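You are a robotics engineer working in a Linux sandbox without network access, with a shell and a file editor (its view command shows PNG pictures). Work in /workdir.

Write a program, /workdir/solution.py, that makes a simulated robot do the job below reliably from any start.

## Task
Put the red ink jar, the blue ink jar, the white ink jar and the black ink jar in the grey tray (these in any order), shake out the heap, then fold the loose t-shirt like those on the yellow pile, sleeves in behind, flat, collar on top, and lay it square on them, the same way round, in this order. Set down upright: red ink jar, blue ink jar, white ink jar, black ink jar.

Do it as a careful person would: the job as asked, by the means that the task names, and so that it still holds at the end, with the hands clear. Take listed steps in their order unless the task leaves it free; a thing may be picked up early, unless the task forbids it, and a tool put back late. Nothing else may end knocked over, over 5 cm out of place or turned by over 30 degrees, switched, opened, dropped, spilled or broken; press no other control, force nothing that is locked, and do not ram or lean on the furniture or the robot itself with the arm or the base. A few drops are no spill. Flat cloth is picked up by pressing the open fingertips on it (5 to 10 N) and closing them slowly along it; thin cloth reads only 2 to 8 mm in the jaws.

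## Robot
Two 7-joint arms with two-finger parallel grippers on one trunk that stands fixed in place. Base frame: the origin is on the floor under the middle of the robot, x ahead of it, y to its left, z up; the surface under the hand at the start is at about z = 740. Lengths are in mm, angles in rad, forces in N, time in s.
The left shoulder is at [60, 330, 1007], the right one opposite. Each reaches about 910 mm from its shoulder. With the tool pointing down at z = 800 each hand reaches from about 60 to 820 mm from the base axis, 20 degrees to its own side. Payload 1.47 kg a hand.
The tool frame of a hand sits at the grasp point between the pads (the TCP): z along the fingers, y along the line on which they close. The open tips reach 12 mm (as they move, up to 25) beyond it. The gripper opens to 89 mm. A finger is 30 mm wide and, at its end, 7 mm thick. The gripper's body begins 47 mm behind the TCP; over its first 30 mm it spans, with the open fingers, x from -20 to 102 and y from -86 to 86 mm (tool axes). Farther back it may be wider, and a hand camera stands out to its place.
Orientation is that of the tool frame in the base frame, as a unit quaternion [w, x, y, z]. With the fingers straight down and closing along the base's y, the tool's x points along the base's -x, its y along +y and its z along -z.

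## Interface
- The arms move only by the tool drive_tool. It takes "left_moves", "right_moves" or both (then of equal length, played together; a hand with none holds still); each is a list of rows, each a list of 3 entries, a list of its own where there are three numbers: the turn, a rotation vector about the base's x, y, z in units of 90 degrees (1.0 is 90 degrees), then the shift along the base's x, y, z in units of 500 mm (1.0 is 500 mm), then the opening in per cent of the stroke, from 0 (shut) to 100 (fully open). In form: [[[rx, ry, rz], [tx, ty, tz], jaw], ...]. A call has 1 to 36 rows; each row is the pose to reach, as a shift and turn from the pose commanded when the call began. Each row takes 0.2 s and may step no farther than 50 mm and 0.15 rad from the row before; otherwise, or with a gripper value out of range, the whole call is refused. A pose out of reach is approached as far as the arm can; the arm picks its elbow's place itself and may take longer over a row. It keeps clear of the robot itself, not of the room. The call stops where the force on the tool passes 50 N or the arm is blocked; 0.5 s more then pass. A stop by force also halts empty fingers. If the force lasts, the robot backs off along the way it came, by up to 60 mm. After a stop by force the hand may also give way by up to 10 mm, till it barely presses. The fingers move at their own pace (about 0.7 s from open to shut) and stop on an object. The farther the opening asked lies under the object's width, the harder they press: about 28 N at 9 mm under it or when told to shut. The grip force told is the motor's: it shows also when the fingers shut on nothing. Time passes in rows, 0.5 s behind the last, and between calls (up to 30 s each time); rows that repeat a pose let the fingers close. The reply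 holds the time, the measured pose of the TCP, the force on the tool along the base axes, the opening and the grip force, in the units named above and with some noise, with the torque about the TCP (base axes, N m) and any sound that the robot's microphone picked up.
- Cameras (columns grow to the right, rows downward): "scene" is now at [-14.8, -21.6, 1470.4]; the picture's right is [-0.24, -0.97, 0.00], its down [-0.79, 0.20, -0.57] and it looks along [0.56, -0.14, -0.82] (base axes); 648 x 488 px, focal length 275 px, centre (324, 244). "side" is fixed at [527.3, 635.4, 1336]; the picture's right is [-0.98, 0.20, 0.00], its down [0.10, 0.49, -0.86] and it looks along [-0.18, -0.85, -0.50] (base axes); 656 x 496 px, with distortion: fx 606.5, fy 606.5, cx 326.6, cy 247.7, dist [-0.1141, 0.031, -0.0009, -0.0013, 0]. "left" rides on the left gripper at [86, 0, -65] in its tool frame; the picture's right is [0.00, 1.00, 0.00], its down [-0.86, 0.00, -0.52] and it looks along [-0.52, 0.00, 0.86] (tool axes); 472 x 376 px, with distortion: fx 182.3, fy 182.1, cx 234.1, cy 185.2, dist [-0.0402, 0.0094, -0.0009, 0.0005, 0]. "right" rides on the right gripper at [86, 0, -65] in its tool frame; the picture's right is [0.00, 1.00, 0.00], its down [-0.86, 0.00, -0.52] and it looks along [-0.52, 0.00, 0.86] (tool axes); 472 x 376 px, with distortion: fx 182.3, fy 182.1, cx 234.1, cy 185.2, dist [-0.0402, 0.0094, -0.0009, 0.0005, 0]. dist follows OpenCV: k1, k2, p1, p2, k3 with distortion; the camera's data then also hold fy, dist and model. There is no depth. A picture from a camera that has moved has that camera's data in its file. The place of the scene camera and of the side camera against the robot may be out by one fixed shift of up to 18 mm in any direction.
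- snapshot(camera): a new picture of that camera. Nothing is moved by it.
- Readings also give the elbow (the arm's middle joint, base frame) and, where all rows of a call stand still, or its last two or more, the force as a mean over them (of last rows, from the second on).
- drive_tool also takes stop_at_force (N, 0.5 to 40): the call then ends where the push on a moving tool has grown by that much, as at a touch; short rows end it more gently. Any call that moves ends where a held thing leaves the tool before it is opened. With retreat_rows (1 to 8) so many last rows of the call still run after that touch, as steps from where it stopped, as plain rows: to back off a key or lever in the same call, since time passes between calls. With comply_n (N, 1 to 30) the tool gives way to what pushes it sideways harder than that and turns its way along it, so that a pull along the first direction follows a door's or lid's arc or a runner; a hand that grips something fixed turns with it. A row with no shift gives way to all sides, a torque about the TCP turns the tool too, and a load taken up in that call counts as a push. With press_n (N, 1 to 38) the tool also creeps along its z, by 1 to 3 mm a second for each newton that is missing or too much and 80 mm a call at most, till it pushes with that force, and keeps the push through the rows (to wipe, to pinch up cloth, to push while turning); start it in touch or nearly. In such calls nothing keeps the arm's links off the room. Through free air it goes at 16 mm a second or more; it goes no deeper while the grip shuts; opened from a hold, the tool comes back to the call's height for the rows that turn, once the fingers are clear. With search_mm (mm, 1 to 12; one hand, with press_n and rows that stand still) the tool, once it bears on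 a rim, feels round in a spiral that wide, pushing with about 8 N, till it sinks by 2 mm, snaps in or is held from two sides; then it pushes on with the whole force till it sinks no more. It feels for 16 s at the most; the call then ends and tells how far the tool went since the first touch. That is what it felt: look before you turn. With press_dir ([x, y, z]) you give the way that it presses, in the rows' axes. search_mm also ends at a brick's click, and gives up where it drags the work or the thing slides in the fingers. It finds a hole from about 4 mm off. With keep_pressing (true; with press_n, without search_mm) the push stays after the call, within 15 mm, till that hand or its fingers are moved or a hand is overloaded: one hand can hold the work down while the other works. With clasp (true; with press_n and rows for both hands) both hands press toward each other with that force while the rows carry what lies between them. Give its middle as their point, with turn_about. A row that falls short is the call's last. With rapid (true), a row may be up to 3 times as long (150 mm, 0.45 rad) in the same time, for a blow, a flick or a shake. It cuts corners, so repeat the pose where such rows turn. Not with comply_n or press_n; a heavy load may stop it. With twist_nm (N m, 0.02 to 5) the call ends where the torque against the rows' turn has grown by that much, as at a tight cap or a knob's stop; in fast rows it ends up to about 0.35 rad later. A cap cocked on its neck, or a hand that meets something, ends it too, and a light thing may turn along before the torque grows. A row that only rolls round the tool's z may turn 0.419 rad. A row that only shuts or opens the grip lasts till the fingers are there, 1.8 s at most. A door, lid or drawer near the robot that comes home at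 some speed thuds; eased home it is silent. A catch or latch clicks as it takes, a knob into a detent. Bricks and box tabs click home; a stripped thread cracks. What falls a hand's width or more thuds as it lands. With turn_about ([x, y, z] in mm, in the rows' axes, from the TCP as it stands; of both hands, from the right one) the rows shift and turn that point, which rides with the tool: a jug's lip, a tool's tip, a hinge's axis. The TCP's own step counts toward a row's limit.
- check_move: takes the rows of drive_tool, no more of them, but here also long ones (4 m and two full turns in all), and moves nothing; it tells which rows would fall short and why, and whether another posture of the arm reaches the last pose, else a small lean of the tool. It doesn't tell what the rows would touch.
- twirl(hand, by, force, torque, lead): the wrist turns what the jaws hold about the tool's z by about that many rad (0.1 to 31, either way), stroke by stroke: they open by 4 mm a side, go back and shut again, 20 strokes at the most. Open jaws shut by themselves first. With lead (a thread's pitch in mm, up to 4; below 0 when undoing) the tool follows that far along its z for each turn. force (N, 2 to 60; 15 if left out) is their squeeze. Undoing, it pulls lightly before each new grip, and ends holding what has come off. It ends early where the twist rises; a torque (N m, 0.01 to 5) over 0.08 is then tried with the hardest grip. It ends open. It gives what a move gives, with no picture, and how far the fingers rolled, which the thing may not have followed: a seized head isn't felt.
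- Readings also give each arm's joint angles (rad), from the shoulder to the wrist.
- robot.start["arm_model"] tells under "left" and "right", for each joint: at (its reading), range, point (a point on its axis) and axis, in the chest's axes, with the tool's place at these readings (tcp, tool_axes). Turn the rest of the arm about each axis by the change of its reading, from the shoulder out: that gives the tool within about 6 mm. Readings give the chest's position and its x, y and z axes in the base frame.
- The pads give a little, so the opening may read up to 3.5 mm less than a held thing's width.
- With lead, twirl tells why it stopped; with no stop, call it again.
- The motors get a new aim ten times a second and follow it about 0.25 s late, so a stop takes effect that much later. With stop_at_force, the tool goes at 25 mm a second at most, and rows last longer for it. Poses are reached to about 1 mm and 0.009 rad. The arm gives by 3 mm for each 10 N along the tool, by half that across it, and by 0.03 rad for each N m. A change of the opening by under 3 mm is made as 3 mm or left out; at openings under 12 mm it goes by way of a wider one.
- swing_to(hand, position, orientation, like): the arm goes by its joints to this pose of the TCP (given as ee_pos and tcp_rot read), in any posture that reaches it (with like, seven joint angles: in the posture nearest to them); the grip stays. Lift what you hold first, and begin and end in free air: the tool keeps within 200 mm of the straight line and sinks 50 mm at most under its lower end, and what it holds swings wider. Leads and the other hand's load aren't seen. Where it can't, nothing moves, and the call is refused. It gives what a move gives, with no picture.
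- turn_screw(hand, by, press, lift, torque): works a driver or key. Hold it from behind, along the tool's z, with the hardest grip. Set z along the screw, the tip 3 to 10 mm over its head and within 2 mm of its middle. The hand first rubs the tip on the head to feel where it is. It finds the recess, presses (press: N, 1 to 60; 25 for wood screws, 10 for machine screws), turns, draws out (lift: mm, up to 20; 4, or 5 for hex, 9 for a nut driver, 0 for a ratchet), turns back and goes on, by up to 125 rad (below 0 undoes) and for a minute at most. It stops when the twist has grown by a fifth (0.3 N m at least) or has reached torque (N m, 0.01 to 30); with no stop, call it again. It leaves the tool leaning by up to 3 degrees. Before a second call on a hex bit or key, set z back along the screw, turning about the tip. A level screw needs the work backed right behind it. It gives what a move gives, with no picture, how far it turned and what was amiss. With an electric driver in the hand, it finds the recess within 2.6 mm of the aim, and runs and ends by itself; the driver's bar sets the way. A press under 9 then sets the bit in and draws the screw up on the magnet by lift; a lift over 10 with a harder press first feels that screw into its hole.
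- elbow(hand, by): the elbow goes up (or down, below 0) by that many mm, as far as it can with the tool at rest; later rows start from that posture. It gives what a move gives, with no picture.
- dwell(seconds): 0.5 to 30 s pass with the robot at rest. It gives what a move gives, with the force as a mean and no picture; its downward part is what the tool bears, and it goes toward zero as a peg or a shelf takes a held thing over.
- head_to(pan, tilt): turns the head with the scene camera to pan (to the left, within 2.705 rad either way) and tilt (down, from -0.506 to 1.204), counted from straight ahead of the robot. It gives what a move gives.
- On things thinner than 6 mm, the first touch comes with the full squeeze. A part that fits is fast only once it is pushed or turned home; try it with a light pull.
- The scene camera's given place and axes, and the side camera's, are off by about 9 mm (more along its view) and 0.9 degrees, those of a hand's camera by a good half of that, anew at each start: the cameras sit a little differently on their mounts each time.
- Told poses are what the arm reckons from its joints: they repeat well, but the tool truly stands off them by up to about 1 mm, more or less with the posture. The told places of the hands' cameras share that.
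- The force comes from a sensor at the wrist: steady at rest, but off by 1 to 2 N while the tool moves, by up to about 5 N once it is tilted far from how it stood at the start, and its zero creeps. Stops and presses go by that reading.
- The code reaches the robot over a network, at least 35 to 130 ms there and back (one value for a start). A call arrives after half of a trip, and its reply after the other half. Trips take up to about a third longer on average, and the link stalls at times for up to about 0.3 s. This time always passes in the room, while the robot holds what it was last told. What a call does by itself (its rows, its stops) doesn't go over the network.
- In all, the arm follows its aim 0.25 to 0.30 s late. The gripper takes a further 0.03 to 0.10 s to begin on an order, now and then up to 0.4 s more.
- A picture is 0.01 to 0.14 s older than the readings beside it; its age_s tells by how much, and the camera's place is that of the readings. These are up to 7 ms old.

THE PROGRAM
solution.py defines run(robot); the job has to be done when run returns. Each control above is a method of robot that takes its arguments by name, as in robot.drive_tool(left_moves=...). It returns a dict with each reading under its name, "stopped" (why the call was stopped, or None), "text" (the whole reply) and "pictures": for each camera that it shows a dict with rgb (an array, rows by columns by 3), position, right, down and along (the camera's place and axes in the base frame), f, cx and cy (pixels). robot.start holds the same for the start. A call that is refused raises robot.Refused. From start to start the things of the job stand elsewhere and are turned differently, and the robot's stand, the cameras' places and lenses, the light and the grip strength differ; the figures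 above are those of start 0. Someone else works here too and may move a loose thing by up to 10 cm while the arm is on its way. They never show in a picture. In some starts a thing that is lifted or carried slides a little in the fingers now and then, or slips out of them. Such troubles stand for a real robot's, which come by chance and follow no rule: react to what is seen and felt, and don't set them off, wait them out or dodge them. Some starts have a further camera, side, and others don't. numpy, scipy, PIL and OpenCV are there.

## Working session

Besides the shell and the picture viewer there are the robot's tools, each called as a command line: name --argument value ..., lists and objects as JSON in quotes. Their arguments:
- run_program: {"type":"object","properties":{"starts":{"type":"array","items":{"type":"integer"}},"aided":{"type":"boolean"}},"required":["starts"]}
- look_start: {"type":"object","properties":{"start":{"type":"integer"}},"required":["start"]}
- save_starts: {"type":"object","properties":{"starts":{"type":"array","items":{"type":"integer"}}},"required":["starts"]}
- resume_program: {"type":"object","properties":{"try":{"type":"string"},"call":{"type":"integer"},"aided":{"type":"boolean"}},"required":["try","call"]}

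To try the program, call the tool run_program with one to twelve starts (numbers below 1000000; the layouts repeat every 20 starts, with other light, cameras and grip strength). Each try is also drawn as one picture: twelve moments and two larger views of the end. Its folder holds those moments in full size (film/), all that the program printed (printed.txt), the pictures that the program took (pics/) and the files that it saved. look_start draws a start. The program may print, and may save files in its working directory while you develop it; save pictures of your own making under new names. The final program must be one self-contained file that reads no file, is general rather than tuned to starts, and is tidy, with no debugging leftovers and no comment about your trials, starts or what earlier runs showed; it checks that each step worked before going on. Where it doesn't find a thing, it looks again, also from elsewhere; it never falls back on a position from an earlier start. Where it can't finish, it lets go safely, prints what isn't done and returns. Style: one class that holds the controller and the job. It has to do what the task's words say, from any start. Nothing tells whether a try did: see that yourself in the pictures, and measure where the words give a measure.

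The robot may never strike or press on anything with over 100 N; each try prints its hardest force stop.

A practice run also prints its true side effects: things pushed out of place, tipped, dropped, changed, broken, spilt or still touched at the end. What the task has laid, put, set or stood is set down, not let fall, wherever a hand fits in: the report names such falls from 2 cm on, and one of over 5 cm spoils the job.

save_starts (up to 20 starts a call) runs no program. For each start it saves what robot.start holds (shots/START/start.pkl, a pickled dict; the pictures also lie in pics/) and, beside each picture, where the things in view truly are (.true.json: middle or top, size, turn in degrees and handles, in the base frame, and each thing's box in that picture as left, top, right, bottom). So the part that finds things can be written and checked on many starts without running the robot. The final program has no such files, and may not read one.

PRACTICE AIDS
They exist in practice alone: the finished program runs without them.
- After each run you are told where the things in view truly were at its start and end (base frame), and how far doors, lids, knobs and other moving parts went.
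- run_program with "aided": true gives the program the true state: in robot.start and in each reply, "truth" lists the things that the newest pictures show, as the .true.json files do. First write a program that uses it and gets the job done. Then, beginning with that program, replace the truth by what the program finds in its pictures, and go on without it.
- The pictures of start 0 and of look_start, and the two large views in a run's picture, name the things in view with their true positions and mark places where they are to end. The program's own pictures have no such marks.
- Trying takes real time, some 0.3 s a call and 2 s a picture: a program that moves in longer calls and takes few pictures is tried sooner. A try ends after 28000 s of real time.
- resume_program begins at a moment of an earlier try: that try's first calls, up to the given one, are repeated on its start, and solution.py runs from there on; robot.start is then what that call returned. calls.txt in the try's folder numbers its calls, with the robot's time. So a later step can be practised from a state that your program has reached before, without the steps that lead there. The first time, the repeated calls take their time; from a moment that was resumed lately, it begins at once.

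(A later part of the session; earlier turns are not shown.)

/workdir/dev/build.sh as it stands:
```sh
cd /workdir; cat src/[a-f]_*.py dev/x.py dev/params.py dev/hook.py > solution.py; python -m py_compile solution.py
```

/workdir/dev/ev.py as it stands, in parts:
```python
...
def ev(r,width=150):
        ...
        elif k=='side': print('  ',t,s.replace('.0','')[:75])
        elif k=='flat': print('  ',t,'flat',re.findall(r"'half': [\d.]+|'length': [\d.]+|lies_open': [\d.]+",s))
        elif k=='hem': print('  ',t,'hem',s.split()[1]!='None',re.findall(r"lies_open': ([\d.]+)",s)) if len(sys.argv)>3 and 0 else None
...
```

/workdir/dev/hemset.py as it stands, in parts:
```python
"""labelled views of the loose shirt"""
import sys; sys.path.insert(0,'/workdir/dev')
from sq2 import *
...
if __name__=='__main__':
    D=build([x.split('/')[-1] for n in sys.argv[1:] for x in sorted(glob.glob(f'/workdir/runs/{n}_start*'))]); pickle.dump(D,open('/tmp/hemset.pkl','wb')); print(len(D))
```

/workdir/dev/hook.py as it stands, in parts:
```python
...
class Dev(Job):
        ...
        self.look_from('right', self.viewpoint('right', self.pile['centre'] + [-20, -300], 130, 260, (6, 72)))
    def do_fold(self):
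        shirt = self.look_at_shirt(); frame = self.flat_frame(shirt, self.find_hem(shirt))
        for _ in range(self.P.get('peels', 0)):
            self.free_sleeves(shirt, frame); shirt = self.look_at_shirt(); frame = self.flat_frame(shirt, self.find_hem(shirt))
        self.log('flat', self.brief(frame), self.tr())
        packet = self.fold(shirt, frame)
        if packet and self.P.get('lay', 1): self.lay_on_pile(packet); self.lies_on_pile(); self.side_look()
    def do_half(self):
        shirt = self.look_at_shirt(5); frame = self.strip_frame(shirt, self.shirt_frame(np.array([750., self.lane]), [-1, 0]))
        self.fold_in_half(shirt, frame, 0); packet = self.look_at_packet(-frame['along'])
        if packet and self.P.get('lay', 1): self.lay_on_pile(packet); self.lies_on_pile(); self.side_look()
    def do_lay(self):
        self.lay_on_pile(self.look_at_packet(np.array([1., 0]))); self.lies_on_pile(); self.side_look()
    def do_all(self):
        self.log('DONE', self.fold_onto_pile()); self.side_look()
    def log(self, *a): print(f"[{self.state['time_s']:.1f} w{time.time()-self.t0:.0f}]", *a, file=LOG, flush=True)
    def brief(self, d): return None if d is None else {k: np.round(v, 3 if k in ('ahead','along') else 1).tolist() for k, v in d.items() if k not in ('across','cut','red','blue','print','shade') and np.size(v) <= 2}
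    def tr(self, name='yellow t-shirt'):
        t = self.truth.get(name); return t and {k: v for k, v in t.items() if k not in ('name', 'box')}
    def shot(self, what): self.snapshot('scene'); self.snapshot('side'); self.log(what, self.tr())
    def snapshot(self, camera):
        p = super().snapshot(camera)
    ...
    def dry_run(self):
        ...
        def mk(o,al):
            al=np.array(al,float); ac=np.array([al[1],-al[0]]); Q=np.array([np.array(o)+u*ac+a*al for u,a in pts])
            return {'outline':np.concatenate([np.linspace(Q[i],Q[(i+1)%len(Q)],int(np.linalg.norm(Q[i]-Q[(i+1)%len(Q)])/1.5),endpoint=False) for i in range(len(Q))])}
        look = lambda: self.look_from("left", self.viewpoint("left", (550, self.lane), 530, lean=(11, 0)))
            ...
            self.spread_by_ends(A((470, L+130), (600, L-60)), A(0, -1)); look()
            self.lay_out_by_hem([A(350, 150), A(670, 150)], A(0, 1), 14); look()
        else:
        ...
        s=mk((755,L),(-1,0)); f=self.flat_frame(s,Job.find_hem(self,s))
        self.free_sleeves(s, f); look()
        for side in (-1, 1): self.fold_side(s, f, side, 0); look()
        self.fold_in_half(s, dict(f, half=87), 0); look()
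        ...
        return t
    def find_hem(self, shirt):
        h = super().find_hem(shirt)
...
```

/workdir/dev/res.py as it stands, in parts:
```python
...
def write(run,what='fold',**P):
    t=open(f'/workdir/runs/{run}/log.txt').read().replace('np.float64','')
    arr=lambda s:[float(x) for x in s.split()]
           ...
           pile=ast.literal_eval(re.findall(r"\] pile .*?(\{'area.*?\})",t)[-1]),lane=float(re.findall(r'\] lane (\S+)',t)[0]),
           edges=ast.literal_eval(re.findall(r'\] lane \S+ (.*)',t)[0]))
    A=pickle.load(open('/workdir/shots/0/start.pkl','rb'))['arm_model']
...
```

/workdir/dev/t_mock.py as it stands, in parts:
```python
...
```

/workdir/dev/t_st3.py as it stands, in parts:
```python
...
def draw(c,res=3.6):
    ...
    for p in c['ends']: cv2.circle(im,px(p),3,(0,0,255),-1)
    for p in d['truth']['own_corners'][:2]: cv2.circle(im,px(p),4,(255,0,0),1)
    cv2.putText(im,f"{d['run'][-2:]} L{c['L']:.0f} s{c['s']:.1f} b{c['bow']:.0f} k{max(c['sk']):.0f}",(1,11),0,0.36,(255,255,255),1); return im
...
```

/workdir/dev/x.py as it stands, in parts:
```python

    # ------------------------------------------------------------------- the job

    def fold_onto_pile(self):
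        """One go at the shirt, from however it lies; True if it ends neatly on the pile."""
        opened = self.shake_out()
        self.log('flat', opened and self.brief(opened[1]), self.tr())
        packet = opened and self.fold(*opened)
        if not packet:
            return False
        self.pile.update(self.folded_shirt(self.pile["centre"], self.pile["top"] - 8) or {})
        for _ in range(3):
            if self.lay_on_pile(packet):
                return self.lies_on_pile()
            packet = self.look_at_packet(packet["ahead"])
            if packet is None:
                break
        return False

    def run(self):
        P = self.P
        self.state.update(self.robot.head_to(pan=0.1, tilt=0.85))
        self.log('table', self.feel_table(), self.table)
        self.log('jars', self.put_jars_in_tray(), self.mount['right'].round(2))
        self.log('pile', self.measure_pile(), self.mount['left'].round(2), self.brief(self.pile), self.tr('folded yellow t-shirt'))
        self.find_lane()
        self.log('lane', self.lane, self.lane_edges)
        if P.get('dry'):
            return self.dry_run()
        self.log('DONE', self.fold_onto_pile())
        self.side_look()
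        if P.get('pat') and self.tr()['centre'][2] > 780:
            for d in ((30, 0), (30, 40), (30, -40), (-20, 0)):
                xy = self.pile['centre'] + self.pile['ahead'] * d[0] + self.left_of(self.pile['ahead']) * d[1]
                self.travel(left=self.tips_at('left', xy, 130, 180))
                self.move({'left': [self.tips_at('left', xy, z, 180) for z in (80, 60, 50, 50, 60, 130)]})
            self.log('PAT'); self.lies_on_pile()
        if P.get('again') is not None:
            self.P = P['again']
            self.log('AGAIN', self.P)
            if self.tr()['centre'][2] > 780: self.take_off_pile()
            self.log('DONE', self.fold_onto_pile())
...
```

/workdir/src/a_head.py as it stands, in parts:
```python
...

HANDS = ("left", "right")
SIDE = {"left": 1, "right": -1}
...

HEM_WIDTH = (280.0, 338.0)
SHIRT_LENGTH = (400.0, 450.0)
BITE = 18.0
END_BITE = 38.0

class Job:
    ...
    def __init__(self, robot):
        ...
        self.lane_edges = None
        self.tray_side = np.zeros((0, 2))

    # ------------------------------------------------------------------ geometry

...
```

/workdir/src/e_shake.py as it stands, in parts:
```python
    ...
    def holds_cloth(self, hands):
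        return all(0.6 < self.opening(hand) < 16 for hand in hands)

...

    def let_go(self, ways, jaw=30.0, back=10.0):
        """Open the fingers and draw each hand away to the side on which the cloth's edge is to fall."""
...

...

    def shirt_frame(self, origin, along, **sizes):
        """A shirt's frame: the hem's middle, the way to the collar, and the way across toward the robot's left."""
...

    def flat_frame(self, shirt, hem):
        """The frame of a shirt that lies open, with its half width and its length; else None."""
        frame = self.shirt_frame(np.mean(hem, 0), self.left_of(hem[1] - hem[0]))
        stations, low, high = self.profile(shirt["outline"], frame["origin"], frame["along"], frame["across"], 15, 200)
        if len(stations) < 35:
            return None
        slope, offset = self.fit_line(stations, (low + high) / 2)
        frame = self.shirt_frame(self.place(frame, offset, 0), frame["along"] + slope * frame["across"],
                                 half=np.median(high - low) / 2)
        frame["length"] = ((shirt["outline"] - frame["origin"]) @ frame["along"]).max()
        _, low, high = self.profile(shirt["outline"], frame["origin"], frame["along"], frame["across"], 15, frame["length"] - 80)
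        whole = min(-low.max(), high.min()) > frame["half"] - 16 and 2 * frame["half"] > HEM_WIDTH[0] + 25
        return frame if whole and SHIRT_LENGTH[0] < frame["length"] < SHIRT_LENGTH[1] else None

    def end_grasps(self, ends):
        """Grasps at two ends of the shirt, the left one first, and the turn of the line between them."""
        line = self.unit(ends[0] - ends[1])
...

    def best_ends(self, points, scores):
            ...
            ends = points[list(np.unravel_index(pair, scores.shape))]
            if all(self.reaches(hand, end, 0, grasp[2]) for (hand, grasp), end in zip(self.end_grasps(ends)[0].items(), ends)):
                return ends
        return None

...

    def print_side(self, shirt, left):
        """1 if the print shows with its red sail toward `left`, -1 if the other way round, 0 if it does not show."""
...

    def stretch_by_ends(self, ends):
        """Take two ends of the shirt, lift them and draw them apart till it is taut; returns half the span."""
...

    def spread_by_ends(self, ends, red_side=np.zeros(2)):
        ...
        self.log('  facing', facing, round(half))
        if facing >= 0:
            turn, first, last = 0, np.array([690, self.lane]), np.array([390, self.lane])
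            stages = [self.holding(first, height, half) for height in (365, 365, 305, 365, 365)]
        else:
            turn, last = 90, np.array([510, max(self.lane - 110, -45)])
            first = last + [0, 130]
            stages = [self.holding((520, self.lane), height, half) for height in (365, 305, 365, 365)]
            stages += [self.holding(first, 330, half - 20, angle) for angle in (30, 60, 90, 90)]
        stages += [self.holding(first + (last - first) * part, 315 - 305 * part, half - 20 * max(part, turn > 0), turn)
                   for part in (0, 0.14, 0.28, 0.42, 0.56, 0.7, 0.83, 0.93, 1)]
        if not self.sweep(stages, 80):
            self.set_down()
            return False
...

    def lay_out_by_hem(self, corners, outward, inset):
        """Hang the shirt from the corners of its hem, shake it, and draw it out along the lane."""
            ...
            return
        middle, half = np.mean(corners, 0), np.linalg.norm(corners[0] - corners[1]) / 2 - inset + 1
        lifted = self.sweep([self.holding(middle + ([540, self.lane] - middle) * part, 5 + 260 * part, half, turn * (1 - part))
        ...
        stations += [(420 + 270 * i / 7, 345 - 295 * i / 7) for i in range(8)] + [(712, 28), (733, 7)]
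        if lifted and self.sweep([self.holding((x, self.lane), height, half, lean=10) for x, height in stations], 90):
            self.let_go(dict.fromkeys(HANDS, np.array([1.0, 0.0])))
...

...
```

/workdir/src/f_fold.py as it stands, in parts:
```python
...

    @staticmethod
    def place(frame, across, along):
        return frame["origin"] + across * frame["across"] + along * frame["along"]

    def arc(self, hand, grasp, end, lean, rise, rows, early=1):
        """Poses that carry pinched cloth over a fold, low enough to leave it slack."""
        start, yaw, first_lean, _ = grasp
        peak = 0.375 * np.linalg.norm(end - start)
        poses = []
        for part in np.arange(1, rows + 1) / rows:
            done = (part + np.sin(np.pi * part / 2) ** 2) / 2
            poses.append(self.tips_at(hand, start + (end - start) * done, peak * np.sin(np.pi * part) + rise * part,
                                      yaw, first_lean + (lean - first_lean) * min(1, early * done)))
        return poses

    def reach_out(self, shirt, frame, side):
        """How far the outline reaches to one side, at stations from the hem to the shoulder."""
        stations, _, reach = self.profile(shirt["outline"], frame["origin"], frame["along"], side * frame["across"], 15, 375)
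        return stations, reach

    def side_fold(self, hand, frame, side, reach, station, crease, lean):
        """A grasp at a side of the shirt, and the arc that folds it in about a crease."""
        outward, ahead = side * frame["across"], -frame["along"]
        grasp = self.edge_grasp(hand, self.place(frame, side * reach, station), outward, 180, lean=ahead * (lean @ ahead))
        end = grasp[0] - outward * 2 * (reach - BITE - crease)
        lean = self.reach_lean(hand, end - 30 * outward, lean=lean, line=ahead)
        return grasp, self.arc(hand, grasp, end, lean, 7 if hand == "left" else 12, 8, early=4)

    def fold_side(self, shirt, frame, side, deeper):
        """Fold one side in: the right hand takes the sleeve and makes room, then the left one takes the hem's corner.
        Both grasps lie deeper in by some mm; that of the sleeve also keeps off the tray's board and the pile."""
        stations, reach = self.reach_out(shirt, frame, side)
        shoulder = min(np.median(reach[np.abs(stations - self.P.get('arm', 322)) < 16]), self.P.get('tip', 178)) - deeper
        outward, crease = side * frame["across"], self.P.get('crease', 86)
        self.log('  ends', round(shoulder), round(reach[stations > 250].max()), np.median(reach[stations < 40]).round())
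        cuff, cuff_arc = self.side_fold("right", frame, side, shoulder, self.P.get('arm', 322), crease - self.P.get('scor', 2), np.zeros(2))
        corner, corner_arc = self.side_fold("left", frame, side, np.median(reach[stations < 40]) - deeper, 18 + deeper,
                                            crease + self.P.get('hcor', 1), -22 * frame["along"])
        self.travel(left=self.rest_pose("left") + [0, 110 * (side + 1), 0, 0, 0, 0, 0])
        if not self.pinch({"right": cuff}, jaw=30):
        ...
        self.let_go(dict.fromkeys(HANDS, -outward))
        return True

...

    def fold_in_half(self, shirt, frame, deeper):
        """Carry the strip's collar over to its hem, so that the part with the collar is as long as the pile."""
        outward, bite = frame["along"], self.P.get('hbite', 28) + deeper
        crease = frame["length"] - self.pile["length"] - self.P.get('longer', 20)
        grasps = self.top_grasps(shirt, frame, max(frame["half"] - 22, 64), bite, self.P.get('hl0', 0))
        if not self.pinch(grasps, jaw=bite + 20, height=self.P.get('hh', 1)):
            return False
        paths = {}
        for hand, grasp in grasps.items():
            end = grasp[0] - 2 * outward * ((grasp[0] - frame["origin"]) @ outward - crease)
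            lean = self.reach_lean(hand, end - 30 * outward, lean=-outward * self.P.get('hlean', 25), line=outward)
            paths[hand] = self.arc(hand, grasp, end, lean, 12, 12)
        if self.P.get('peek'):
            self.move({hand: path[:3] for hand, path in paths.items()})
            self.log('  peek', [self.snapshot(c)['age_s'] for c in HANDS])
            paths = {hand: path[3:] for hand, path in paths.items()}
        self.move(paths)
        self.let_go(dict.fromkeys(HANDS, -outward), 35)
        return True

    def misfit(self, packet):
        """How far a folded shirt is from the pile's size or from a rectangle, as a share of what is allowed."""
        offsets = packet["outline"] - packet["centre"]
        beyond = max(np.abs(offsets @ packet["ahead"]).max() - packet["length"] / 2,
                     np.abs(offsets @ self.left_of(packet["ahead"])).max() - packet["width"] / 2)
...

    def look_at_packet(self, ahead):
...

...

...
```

View /tmp/a.png

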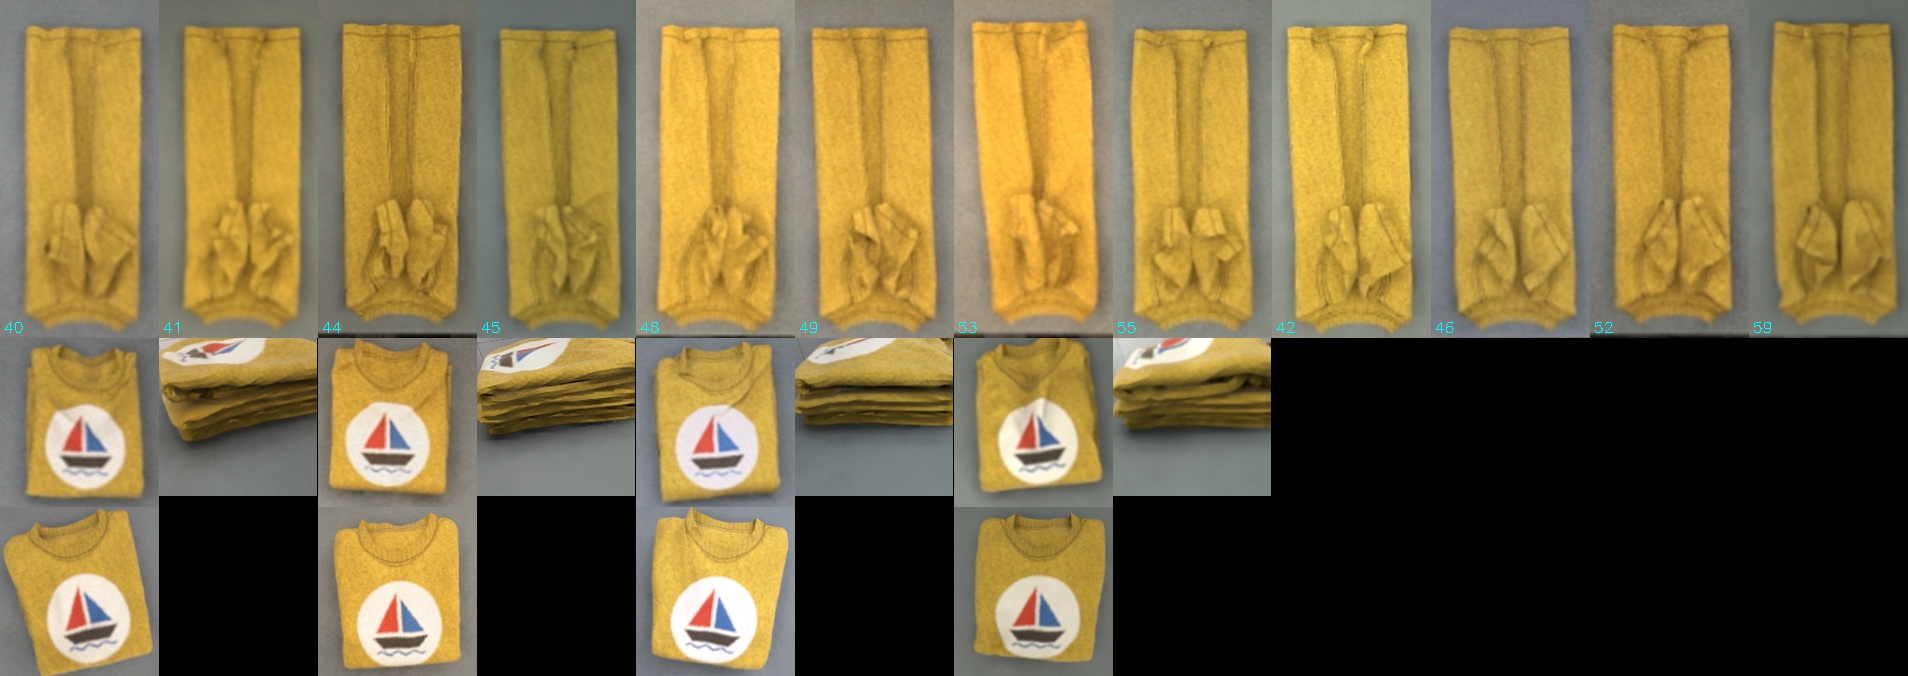

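```bash
cd /workdir && grep -E "^\[3(3[0-9]|4[0-9])\." runs/015_start49/log.txt | sed -e 's/ F\[[^]]*\]//g' -e 's/time_s.*//' -e 's/, /,/g' | cut -c1-260; grep -h "456.1\]\|^\[45[0-6]" runs/015_start40/log.txt | sed -e 's/ F\[[^]]*\]//g' -e 's/time_s.*//' -e 's/, /,/g' | cut -c1-260
```

```text
[330.0 w1571]     swing ok l [470,560,999,180,0,0] 1.2 2.3 [99,355,1301] [-0.1,-0.0,-0.4,2.0,-0.0,1.2,-0.5] 
[332.9 w1583]     pinch<fold_side ok | R [431,218,778,180,0,0] o29.6 g0.0 E[237,-137,1148]  
[334.7 w1610]     pinch<fold_side ok | R [433,206,769,180,0,0] o4.4 g28.3 E[239,-144,1156]  
[335.8 w1629]     fold_side<fold ok | R [432,172,807,180,0,0] o4.4 g28.1 E[230,-171,1193]  
[338.1 w1687]     fold_side<fold ok | L [728,192,918,181,22,0] o36.0 g0.0 E[243,278,1236]  
[340.0 w1724]     pinch<fold_side ok | L [726,208,781,181,22,0] o36.0 g0.0 E[286,271,1191]  
[340.7 w1736]     pinch<fold_side SHORT | L [726,207,781,181,22,0] o36.0 g0.0 E[286,271,1191] J[0.3,0.7,-0.1,1.7,-0.1,0.3,0.3] want [726,189,767,181,22,0] stopped in row 1 (left hand): the arm was blocked (arm near the other arm); the commanded pose is now the
[342.1 w1762]     let_go<pinch ok | L [725,207,844,181,22,0] o30.0 g0.0 E[263,277,1218]  
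[343.2 w1781]     fold_side<fold ok | R [431,204,772,180,0,0] o4.4 g27.7 E[238,-145,1158]  
[344.6 w1798]     let_go<fold_side ok | R [431,213,825,180,0,0] o20.4 g0.1 E[229,-148,1171]  
[346.8 w1806]     travel<look_from SHORT | L [726,207,900,181,22,0] o30.0 g0.1 E[255,329,1232] J[-0.1,0.5,0.3,1.7,-0.4,0.6,0.5] want [726,207,902,181,22,0] | R [431,212,886,180,0,0] o20.4 g0.0 E[220,-155,1186] J[0.8,0.8,0.3,1.2,-0.2,1.2,1.1] want [431,213,900,
[349.6 w1810]     swing ok r [470,-250,999,180,0,0] 1.0 2.8 [55,-329,1305] [0.2,-0.2,0.0,2.2,0.0,1.2,0.2] 
[451.4 w2822]     pinch<take_edge ok | L [479,20,772,272,0,0] o25.5 g21.7 E[212,238,1246] | R [616,28,771,272,0,0] o5.1 g18.7 E[314,-244,1136]  
[453.9 w2874]     let_go<pinch ok | L [478,22,832,272,0,0] o29.6 g0.0 E[190,260,1265] | R [615,28,832,272,0,0] o29.9 g0.2 E[302,-249,1161]  
[456.1 w2877]     travel<look_from SHORT | L [478,22,898,272,0,0] o29.6 g0.1 E[192,306,1273] J[-0.1,0.3,0.8,1.9,-0.3,1.0,2.4] want [490,22,900,272,0,0] | R [615,27,897,272,0,0] o29.9 g0.0 E[293,-252,1176] J[0.2,0.8,0.6,1.2,-0.5,1.3,-0.8] want [616,27,900,272,0
[456.1 w2878]     swing SHORT r [470,-250,999,180,0,0] 341.2 0.0 [293,-252,1176] [0.2,0.8,0.6,1.2,-0.5,1.3,-0.8] 
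```

```bash
cd /workdir && cp -r src old/src015 && python - <<'E'
import sys; sys.path.insert(0,'dev')
from ed import *
f='src/e_shake.py'
sub(f,'''        return all(0.6 < self.opening(hand) < 16 for hand in hands)''','''        return all(self.aim[hand][6] < 0.1 and self.opening(hand) > 0.6 for hand in hands)''')
between(f,'    def find_hem(','    def shirt_frame','''    @staticmethod
    def stitching(shirt, edge, inward):
        """How much darker than the cloth on both its sides a line is that runs 9 to 15 mm inside an edge."""
        shade, origin = shirt["shade"]
        cells = (edge[:, None] + np.arange(3, 22)[:, None] * inward - origin) / PIXEL
        rows = cv2.remap(shade, np.float32(cells), None, cv2.INTER_LINEAR)
        means = np.array([part.mean(0) for part in np.array_split(rows, 4)])
        return np.median((np.minimum(means[:, :7], means[:, 12:]) - means[:, 6:13]).max(1))

    def find_hem(self, shirt):
        """The hem's two corners, counter-clockwise: a straight edge between square corners that has the hem's
        full width, or most of it and its stitching.  None if it does not show."""
        outline = shirt["outline"]
        corners = self.corners(outline)
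        best, hem = np.inf, None
        for first in corners:
            rolled = np.roll(outline, -first, 0)
            for last in (corners - first) % len(outline):
                width = np.linalg.norm(rolled[last] - rolled[0])
                if not HEM_WIDTH - 80 < width < HEM_WIDTH + 20:
                    continue
                inward = self.left_of(rolled[last] - rolled[0]) / width
                bow = np.abs((rolled[:last] - rolled[0]) @ inward).max()
                up_first, up_last = rolled[-40], rolled[(last + 40) % len(rolled)]
                skew = max(np.degrees(np.arccos(np.clip(self.unit(side) @ inward, -1, 1)))
                           for side in (up_first - rolled[0], up_last - rolled[last]))
                flaw = max(bow / 28, skew / 35, (HEM_WIDTH - width) / 38,
                           abs(np.linalg.norm(up_last - up_first) - HEM_WIDTH + 9) / 40)
                stitched = bow < 32 and skew < 45 and self.stitching(shirt, rolled[last // 8:-(-7 * last // 8)], inward) > 0.03
                if (stitched or flaw < 1) and flaw - 5 * stitched < best:
                    best, hem = flaw - 5 * stitched, (rolled[0], rolled[last])
        return hem

'''.replace('-(-7 * last // 8)','last * 7 // 8'))
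between(f,'    def flat_frame(','    def end_grasps','''    def flat_frame(self, shirt, hem):
        """The frame of a shirt that lies open along the lane, face down and its collar near, with its half width
        and its length; else None."""
        frame = self.shirt_frame(np.mean(hem, 0), self.left_of(hem[1] - hem[0]))
        stations, low, high = self.profile(shirt["outline"], frame["origin"], frame["along"], frame["across"], 15, 200)
        if len(stations) < 35 or self.shows_print(shirt) or frame["along"][0] > -0.97 or abs(frame["origin"][1] - self.lane) > 25:
            return None
        slope, offset = self.fit_line(stations, (low + high) / 2)
        frame = self.shirt_frame(self.place(frame, offset, 0), frame["along"] + slope * frame["across"],
                                 half=np.median(high - low) / 2)
        frame["length"] = ((shirt["outline"] - frame["origin"]) @ frame["along"]).max()
        _, low, high = self.profile(shirt["outline"], frame["origin"], frame["along"], frame["across"], 15, frame["length"] - 80)
        whole = min(-low.max(), high.min()) > frame["half"] - 16 and 2 * frame["half"] > HEM_WIDTH - 8
        return frame if whole and SHIRT_LENGTH[0] < frame["length"] < SHIRT_LENGTH[1] else None

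''')
sub('src/a_head.py','HEM_WIDTH = (280.0, 338.0)\nSHIRT_LENGTH = (400.0, 450.0)','HEM_WIDTH = 318.0\nSHIRT_LENGTH = (414.0, 450.0)')
sub(f,'''            if all(self.reaches(hand, end, 0, grasp[2]) for (hand, grasp), end in zip(self.end_grasps(ends)[0].items(), ends)):
''','''            if self.in_reach(self.end_grasps(ends)[0], END_BITE + 10):
''')
sub(f,'''    def let_go(''','''    def in_reach(self, grasps, margin):
        """Whether each hand gets to its grasp and a margin farther out."""
        return all(self.reaches(hand, spot + outward * margin, 0, lean) for hand, (spot, _, lean, outward) in grasps.items())

    def let_go(''')
between(f,'    def print_side(','    def stretch_by_ends','''    def sleeve_ends(self, shirt, hem):
        """The two points of the shirt's upper half that lie farthest to its sides."""
        line, points = self.unit(hem[1] - hem[0]), shirt["outline"][::4]
        points = points[(points - hem[0]) @ self.left_of(line) > 200]
        return self.best_ends(points, np.abs((points[:, None] - points) @ line))

    def print_side(self, shirt, left):
        """1 if the print shows with its red sail toward `left`, -1 if the other way round, 0 if it does not show."""
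        return self.shows_print(shirt) and np.sign((shirt["red"].mean(0) - shirt["blue"].mean(0)) @ left)

    def red_side(self, shirt, hem):
        """The way to the shirt's side that has the red sail; where no print shows, it is taken to lie face down."""
        line = self.unit(hem[0] - hem[1])
        return line if self.print_side(shirt, line) > 0 else -line

''')
between(f,'        if facing >= 0:','        if not self.sweep(stages, 80):','''        if facing >= 0:
            turn, first, last = 0, np.array([730, self.lane]), np.array([390, self.lane])
        else:
            turn, last = 90, np.array([510, max(self.lane - 110, -45)])
            first = last + [0, 170]
        middle, slack = np.array([520, self.lane]), 20 * turn / 90
        stages = [self.holding(middle, height, half) for height in (430, 430, 370, 430, 430)]
        stages += [self.holding(middle + (first - middle) * part, 430, half - slack * part, turn * part)
                   for part in (0.2, 0.4, 0.6, 0.8, 1, 1, 1)]
        stages += [self.holding(first + (last - first) * part, 430 - 420 * part, half - max(slack, 20 * part), turn)
                   for part in np.arange(1, 12) / 11]
''')
between(f,'    def lay_out_by_hem(','        middle, half = np.mean(corners, 0)','''    def lay_out_by_hem(self, hem, red_side):
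        """Hang the shirt from the corners of its hem, shake it, and draw it out along the lane.  It comes to lie
        face down if the left hand can take its red side without crossing the right one."""
        corners = sorted(hem, key=lambda corner: -corner @ red_side)
        if self.bearing(corners[0]) < self.bearing(corners[1]) - 3:
            corners.reverse()
        line, outward, inset = self.unit(corners[0] - corners[1]), self.left_of(self.unit(hem[0] - hem[1])), 14
        turn = (self.bearing(line) + 90) % 360 - 180
        grasps = {hand: self.edge_grasp(hand, corner - SIDE[hand] * line * inset, outward, (90 if turn > 25 else 270) + turn)
                  for hand, corner in zip(HANDS, corners)}
        if not (self.in_reach(grasps, 0) and self.take_edge(grasps, turn)):
            return False
''')
between(f,'        if lifted and self.sweep(','',
'''        if not (lifted and self.sweep([self.holding((x, self.lane), height, half, lean=10) for x, height in stations], 90)):
            self.set_down()
            return False
        self.let_go(dict.fromkeys(HANDS, np.array([1.0, 0.0])))
        return True

    def draw_out(self, spot, height=0.0):
        """Lift the shirt with the left hand from a spot at a height, and lay it in a line across the lane."""
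        def over(xy, height):
            return self.tips_at("left", xy, height, 180, self.reach_lean("left", xy, height), self.aim["left"][6])

        self.travel(left=over(spot, height + 140))
        if not self.pinch({"left": (spot, 180, self.reach_lean("left", spot, line=np.array([1, 0])), np.zeros(2))},
                          jaw=50, height=height + 3, over=height + 110):
            return False
        first, last = np.array([520, self.lane - 100]), np.array([520, self.lane + 170])
        path = [over(spot, 250), over(first, 440), over(first, 380), over(first, 440), over(first, 440)]
        drawn = self.move({"left": path + [over(first + (last - first) * part, 440 - 425 * part) for part in (0.3, 0.6, 1)]})
        if not (drawn and self.holds_cloth(["left"])):
            self.set_down()
            return False
        self.let_go({"left": np.array([0.0, 1.0])}, 50, back=0)
        return True

    def shake_out(self):
        """Spread the heap by its ends till the hem shows, and then hang it from the hem and from the sleeves in turn,
        till it lies open.  What fails twice is followed by a pull with one hand.  Returns the shirt and its frame, or None."""
        spreads, failures, hung = 0, 0, False
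        for _ in range(20):
            shirt = self.look_at_shirt()
            if shirt is None:
                return None
            hem = self.find_hem(shirt)
            frame = hung and hem and self.flat_frame(shirt, hem)
            if frame:
                return shirt, frame
            self.log('  ACT', 'draw' if failures > 1 else 'ends%d' % (spreads % 2) if hem is None else 'sleeves' if hung else 'hem')
            if failures > 1:
                goal = np.array([500, self.lane + 60]) + 150 * self.heading(100 * failures)
                edge = shirt["outline"][np.linalg.norm(shirt["outline"] - goal, axis=1).argmin()]
                worked, hung, spreads = self.draw_out(edge + 15 * self.unit(shirt["centre"] - edge)), False, 0
            elif hem is None:
                worked, hung = self.spread_by_ends(self.far_ends(shirt["outline"], across=spreads % 2)), False
                spreads += worked
            elif hung:
                worked = self.spread_by_ends(self.sleeve_ends(shirt, hem), self.red_side(shirt, hem))
                hung = not worked
            else:
                worked = hung = self.lay_out_by_hem(hem, self.red_side(shirt, hem))
            failures = 0 if worked else failures + 1
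        return None
''')
f='src/f_fold.py'
between(f,'    def arc(','    def reach_out','''    def arc(self, hand, grasp, end, lean, rise, rows):
        """Poses that carry pinched cloth over a fold, low enough to leave it slack."""
        start, yaw, first_lean, _ = grasp
        peak = 0.375 * np.linalg.norm(end - start)
        poses = []
        for part in np.arange(1, rows + 1) / rows:
            done = (part + np.sin(np.pi * part / 2) ** 2) / 2
            poses.append(self.tips_at(hand, start + (end - start) * done, peak * np.sin(np.pi * part) + rise * part,
                                      yaw, first_lean + (lean - first_lean) * done))
        return poses

''')
between(f,'    def side_fold(','        self.travel(left=self.rest_pose("left")','''    def side_fold(self, hand, frame, side, reach, station, crease, lean=0.0, dodge=0.0):
        """A grasp at a side of the shirt, leaning toward the hem, and the arc that folds it in about a crease.
        As the arc begins, the hand also leans by `dodge` to the left, which takes its wrist to the right."""
        outward, ahead = side * frame["across"], -frame["along"]
        grasp = self.edge_grasp(hand, self.place(frame, side * reach, station), outward, 180, lean=ahead * lean)
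        spot, yaw, first_lean, _ = grasp
        end = spot - outward * 2 * (reach - BITE - crease)
        last_lean = self.reach_lean(hand, end - 30 * outward, lean=ahead * lean, line=ahead)
        return grasp, self.arc(hand, (spot, yaw, first_lean + [0, dodge], outward), end, last_lean, 7 if hand == "left" else 12, 8)

    def fold_side(self, shirt, frame, side, deeper):
        """Fold one side in: the right hand takes it at the sleeve's seam and makes room, then the left one takes
        the hem's corner.  Both grasps lie deeper in by some mm."""
        stations, reach = self.reach_out(shirt, frame, side)
        outward, crease = side * frame["across"], self.pile["width"] / 2
        at_sleeve = min(np.median(reach[np.abs(stations - SLEEVE_SEAM[1]) < 16]), SLEEVE_SEAM[0])
        seam, seam_arc = self.side_fold("right", frame, side, at_sleeve - deeper, SLEEVE_SEAM[1], crease - self.P.get('scor', 4),
                                        dodge=16 * (side > 0))
        corner, corner_arc = self.side_fold("left", frame, side, np.median(reach[stations < 40]) - deeper, 18 + deeper,
                                            crease + self.P.get('hcor', 3), lean=22)
''')
s=open(f).read().replace('cuff_arc','seam_arc').replace('cuff','seam'); open(f,'w').write(s)
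sub('src/a_head.py','BITE = 18.0\nEND','SLEEVE_SEAM = (178.0, 322.0)\nBITE = 18.0\nEND')
between(f,'    def fold_in_half(','    def look_at_packet','''    def fold_in_half(self, shirt, frame, deeper):
        """Carry the strip's collar over to its hem, so that the part with the collar is as long as the pile."""
        outward, bite = frame["along"], 28 + deeper
        crease = frame["length"] - self.pile["length"] - self.P.get('longer', 24)
        grasps, paths = {}, {}
        for hand in HANDS:
            across = SIDE[hand] * max(frame["half"] - 22, 64)
            ends = self.profile(shirt["outline"], frame["origin"], frame["across"], outward, across - 10, across + 10)[2]
            grasps[hand] = self.edge_grasp(hand, self.place(frame, across, np.median(ends)), outward, 180 + 90 * SIDE[hand], bite)
            end = self.place(frame, across, 2 * crease - np.median(ends) + bite)
            lean = self.reach_lean(hand, end - 30 * outward, lean=-25 * outward, line=outward)
            paths[hand] = self.arc(hand, grasps[hand], end, lean, 12, 12)
        if not self.pinch(grasps, jaw=bite + 20, height=1):
            return False
        self.move(paths)
        self.let_go(dict.fromkeys(HANDS, -outward), 35)
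        return True

    def misfit(self, packet):
        """How far a folded shirt is from the pile's size, from a rectangle or from having its print in the middle,
        as a share of what is allowed."""
        offsets, left = packet["outline"] - packet["centre"], self.left_of(packet["ahead"])
        beyond = max(np.abs(offsets @ packet["ahead"]).max() - packet["length"] / 2, np.abs(offsets @ left).max() - packet["width"] / 2)
        aside = ((packet["red"].mean(0) + packet["blue"].mean(0)) / 2 - packet["centre"]) @ left
        self.log('  misfit', round(beyond), round(packet['width']), round(packet['length']), round(aside))
        return max(abs(packet["width"] - self.pile["width"]) / 25, abs(packet["length"] - self.pile["length"]) / 25,
                   beyond / 15, abs(aside) / 22)

''')
sub(f,"self.P.get('neat', 1.3)","self.P.get('neat', 1)")
sub(f,"self.P.get('tol', 35)","25")
sub(f,"        if self.P.get('strip'): return None\n","")
sub(f,'''        P, pile = self.P, self.pile
        bite, half = P.get('cbite', 28), max(packet["width"] / 2 - P.get('cin', 20), 64)''','''        pile, bite, half = self.pile, 28, max(packet["width"] / 2 - 20, 64)''')
between(f,"        stages = []\n        for part in np.arange(0, 11) / 10:","        return True",'''        self.sweep([self.holding(near + ahead * min(run, hang * (1 - part)), top + 4 + hang * (1 - part) + self.P.get('ez', 10) * np.sin(np.pi * part),
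                                 half, turn, 15 + 5 * part) for part in np.arange(0, 11) / 10])
        self.let_go(dict.fromkeys(HANDS, -ahead), 30, back=15)
''')
between(f,'    def take_off_pile(','','''    def take_off_pile(self):
        """Bring whatever lies loose on the pile back to the lane, by its collar or else by its middle."""
        for ahead in (self.pile["length"] / 2 - 20, 0):
            if self.draw_out(self.pile["centre"] + ahead * self.pile["ahead"], self.pile["top"] - self.table["left"] + 2):
                return
''')
open('dev/x.py','w').write('''
    # ------------------------------------------------------------------- the job

    def put_on_pile(self, packet):
        """Lay the folded shirt on the pile, where that is now; True if it lies there neatly."""
        for _ in range(3):
            self.pile.update(self.folded_shirt(self.pile["centre"], self.pile["top"] - 8) or {})
            if self.lay_on_pile(packet):
                return self.lies_on_pile()
            packet = self.look_at_packet(packet["ahead"])
            if packet is None:
                break
        return False

    def work(self):
        """Take the steps in their order and tick them off; stop at one that cannot be done."""
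        self.state.update(self.robot.head_to(pan=0.1, tilt=0.85))
        if not (self.feel_table() and self.put_jars_in_tray()):
            return
        self.done = 1
        self.log('table', True, self.table); self.log('jars', True, self.mount['right'].round(2))
        if not self.measure_pile():
            return
        self.find_lane()
        self.log('pile', True, self.mount['left'].round(2), self.brief(self.pile), self.tr('folded yellow t-shirt')); self.log('lane', self.lane, self.lane_edges)
        self.tidy_shirt()

    def tidy_shirt(self):
        """Shake the shirt out, fold it and lay it on the pile; begin afresh where the result is not neat."""
        for goes_left in (3, 2, 1, 0):
            opened = self.shake_out()
            self.log('flat', opened and self.brief(opened[1]), self.tr())
            self.done = 2 if opened else 1
            if not opened:
                return
            packet = self.fold(*opened)
            if packet:
                self.done = 4 if self.put_on_pile(packet) else 3
                self.log('DONE', self.done == 4)
                if self.done == 4 or not goes_left:
                    return
                self.take_off_pile()

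    def run(self):
        try:
            self.work()
            self.travel()
        except (self.robot.Refused, ValueError, IndexError) as error:
            print(f"Stopped: {error}")
            self.log('ERROR', __import__('traceback').format_exc())
            self.let_go_safely()
        if self.done < len(STEPS):
            print("Not done: " + "; ".join(STEPS[self.done:]))

    def let_go_safely(self):
        """Set down whatever the hands hold and take them clear."""
        if self.lane is not None:
            self.set_down()
        elif self.holds_jar():
            self.move({"right": [self.shifted("right", dz=-LID_HEIGHT - 10)]}, 3, stop_at_force=3)
            self.move({"right": [self.shifted("right", jaw=58)]})
        self.travel()
''')
sub('src/a_head.py','''HANDS = ("left"''','''STEPS = ("put the ink jars in the tray", "shake out the heap", "fold the t-shirt", "lay it square on the pile")

HANDS = ("left"''')
sub('src/a_head.py','''        self.tray_side = np.zeros((0, 2))
''','''        self.tray_side = np.zeros((0, 2))
        self.done = 0
''')
h='dev/hook.py'
between(h,'    def do_fold(','    def log(','''    def do_fold(self):
        shirt = self.look_at_shirt(); frame = self.flat_frame(shirt, self.find_hem(shirt))
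        self.log('flat', self.brief(frame), self.tr())
        packet = self.fold(shirt, frame)
        if packet and self.P.get('lay', 1): self.put_on_pile(packet); self.side_look()
    def do_all(self):
        self.tidy_shirt(); self.side_look()
    def tidy_shirt(self):
        P = self.P
        if P.get('dry'): return self.dry_run()
        if P.get('mess'):
            s = self.look_at_shirt(); self.log('AGAIN')
            xy = s['centre'] + P['mess']
            self.travel(left=self.tips_at('left', xy, 160, 180))
            if self.pinch({'left': (xy, 180, np.zeros(2), np.zeros(2))}, jaw=60, height=P.get('mh', 4), over=140):
                self.move({'left': [self.raised('left', 420)]}); self.set_down()
        super().tidy_shirt(); self.side_look()
        if P.get('again') is not None and self.done == 4:
            self.P = P['again']; self.log('AGAIN', self.P)
            self.take_off_pile(); super().tidy_shirt(); self.side_look()
''')
between(h,"            self.lay_out_by_hem([A(350","        s=mk(","""            self.lay_out_by_hem([A(670, 150), A(350, 150)], A(-1, 0)); look()
        else:
            self.spread_by_ends(A((470, L+130), (600, L-60)), A(0, 1)); look()
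            self.lay_out_by_hem([A(690, L-160), A(690, L+160)], A(0, 1)); look()
            self.draw_out(A(600, -100)); look(); self.take_off_pile(); look()
""")
sub(h,"        self.free_sleeves(s, f); look()\n","")
sub(h,"return {'outline':np","return {'red':[],'blue':[],'shade':(np.zeros((9,9),np.float32),np.zeros(2)),'outline':np")
E
grep -n "top_grasps\|free_sleeves" src/*.py; sh dev/build.sh && python dev/t_mock.py | awk '/far/{n++; if(n<25)print; next}{print}'; grep -c SHORT /tmp/mock/log.txt
```

```text
A 164.00000000000009
B 131.00000000000006
B 130.60000000000002
0
```

```bash
cd /workdir && cat > dev/t_pol.py <<'E'
import sys; sys.path.insert(0,'/workdir/dev')
from hemset import *
from collections import Counter
D=pickle.load(open('/tmp/hemset.pkl','rb')); J=solution.Job(Mock(0)); J.log=lambda *a:None
import functools
seen=set(); R=[]; ims=[]
class Stop(Exception): pass
def te(grasps,turn,**k): raise Stop(grasps)
J.take_edge=te
for d in D:
    if d['f'] in seen: continue
    seen.add(d['f']); s=piece(J,d); t=open(f"/workdir/runs/{d['run']}/log.txt").read(); J.lane=d['lane']
    e=re.findall(r'\] lane \S+ (.*)',t.replace('np.float64',''))[0]; J.lane_edges=ast.literal_eval(e) if e.startswith('((') or e.startswith('(') else (d['lane']-250,d['lane']+250)
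    m=re.search(r'\[(\S+) w\d+\] AGAIN',t); first=not m or d['t']<float(m.group(1))
    h=J.find_hem(s); H=np.array(d['truth']['own_corners'])[:2,:2]; op=d['truth']['lies_open']
    if h is None: k='none'; fe=[J.far_ends(s['outline'],a) is not None for a in (0,1)]; k+=str(fe) if not all(fe) else ''
    else:
        err=min(np.linalg.norm(H-h,axis=1).max(),np.linalg.norm(H[::-1]-h,axis=1).max()); k='hem' if err<65 else 'FALSE'
        if J.flat_frame(s,h): k+=' flat'
        else:
            try: J.lay_out_by_hem(h,J.red_side(s,h)); k+=' unreach'
            except Stop: pass
            if J.sleeve_ends(s,h) is None: k+=' nosleeves'
    R.append((first,k,round(op,1)))
    if first and (('hem' not in k and op>0.4) or 'unreach' in k or 'FALSE' in k or '[' in k or (op>.9 and 'flat' not in k)): print(d['run'],d['f'][-12:],k,op,h and np.round(h).tolist())
for k,v in sorted(Counter((a,b) for a,b,c in R).items()): print(k,v,sorted(Counter(c for a,b,c in R if (a,b)==k).items()))
E
python dev/t_pol.py
```

```text
Traceback (most recent call last):
  File "/workdir/dev/t_pol.py", line 13, in <module>
    e=re.findall(r'\] lane \S+ (.*)',t.replace('np.float64',''))[0]; J.lane_edges=ast.literal_eval(e) if e.startswith('((') or e.startswith('(') else (d['lane']-250,d['lane']+250)
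      ~~~~~~~~~~~~~~~~~~~~~~~~~~~~~~~~~~~~~~~~~~~~~~~~~~~~~~~~~~^^^
IndexError: list index out of range
```

```bash
cd /workdir && sed -i "s/t.replace('np.float64',''))\[0\];/t.replace('np.float64','')+'] lane 1 x')[0];/" dev/t_pol.py && python dev/t_pol.py
```

```text
012_start10 242_left.png none 0.49 None
012_start10 270_left.png hem unreach 0.84 [[692.0, 229.0], [382.0, 235.0]]
012_start10 277_left.png hem unreach 0.84 [[692.0, 229.0], [382.0, 235.0]]
012_start10 284_left.png hem unreach 0.84 [[692.0, 229.0], [382.0, 235.0]]
012_start10 325_left.png none 0.55 None
013_start22 212_left.png hem 0.94 [[750.0, -96.0], [748.0, 210.0]]
013_start25 270_left.png hem 0.94 [[750.0, -80.0], [740.0, 237.0]]
013_start25 284_left.png hem 0.92 [[751.0, -78.0], [738.0, 238.0]]
013_start31 254_left.png hem 0.94 [[748.0, -68.0], [748.0, 238.0]]
013_start36 227_left.png hem 0.94 [[751.0, -77.0], [750.0, 235.0]]
(False, 'FALSE') 9 [(0.3, 1), (0.4, 2), (0.5, 3), (0.6, 2), (0.8, 1)]
(False, 'FALSE nosleeves') 1 [(0.4, 1)]
(False, 'FALSE unreach') 5 [(0.5, 3), (0.8, 2)]
(False, 'hem') 64 [(0.4, 2), (0.5, 10), (0.6, 13), (0.7, 10), (0.8, 22), (0.9, 6), (1.0, 1)]
(False, 'hem unreach') 11 [(0.6, 2), (0.7, 8), (0.8, 1)]
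(False, 'none') 91 [(0.2, 8), (0.3, 14), (0.4, 24), (0.5, 31), (0.6, 8), (0.7, 5), (0.8, 1)]
(True, 'hem') 62 [(0.4, 7), (0.5, 8), (0.6, 32), (0.7, 5), (0.8, 1), (0.9, 9)]
(True, 'hem flat') 49 [(0.9, 46), (1.0, 3)]
(True, 'hem unreach') 3 [(0.8, 3)]
(True, 'none') 43 [(0.2, 37), (0.3, 4), (0.5, 1), (0.6, 1)]
```

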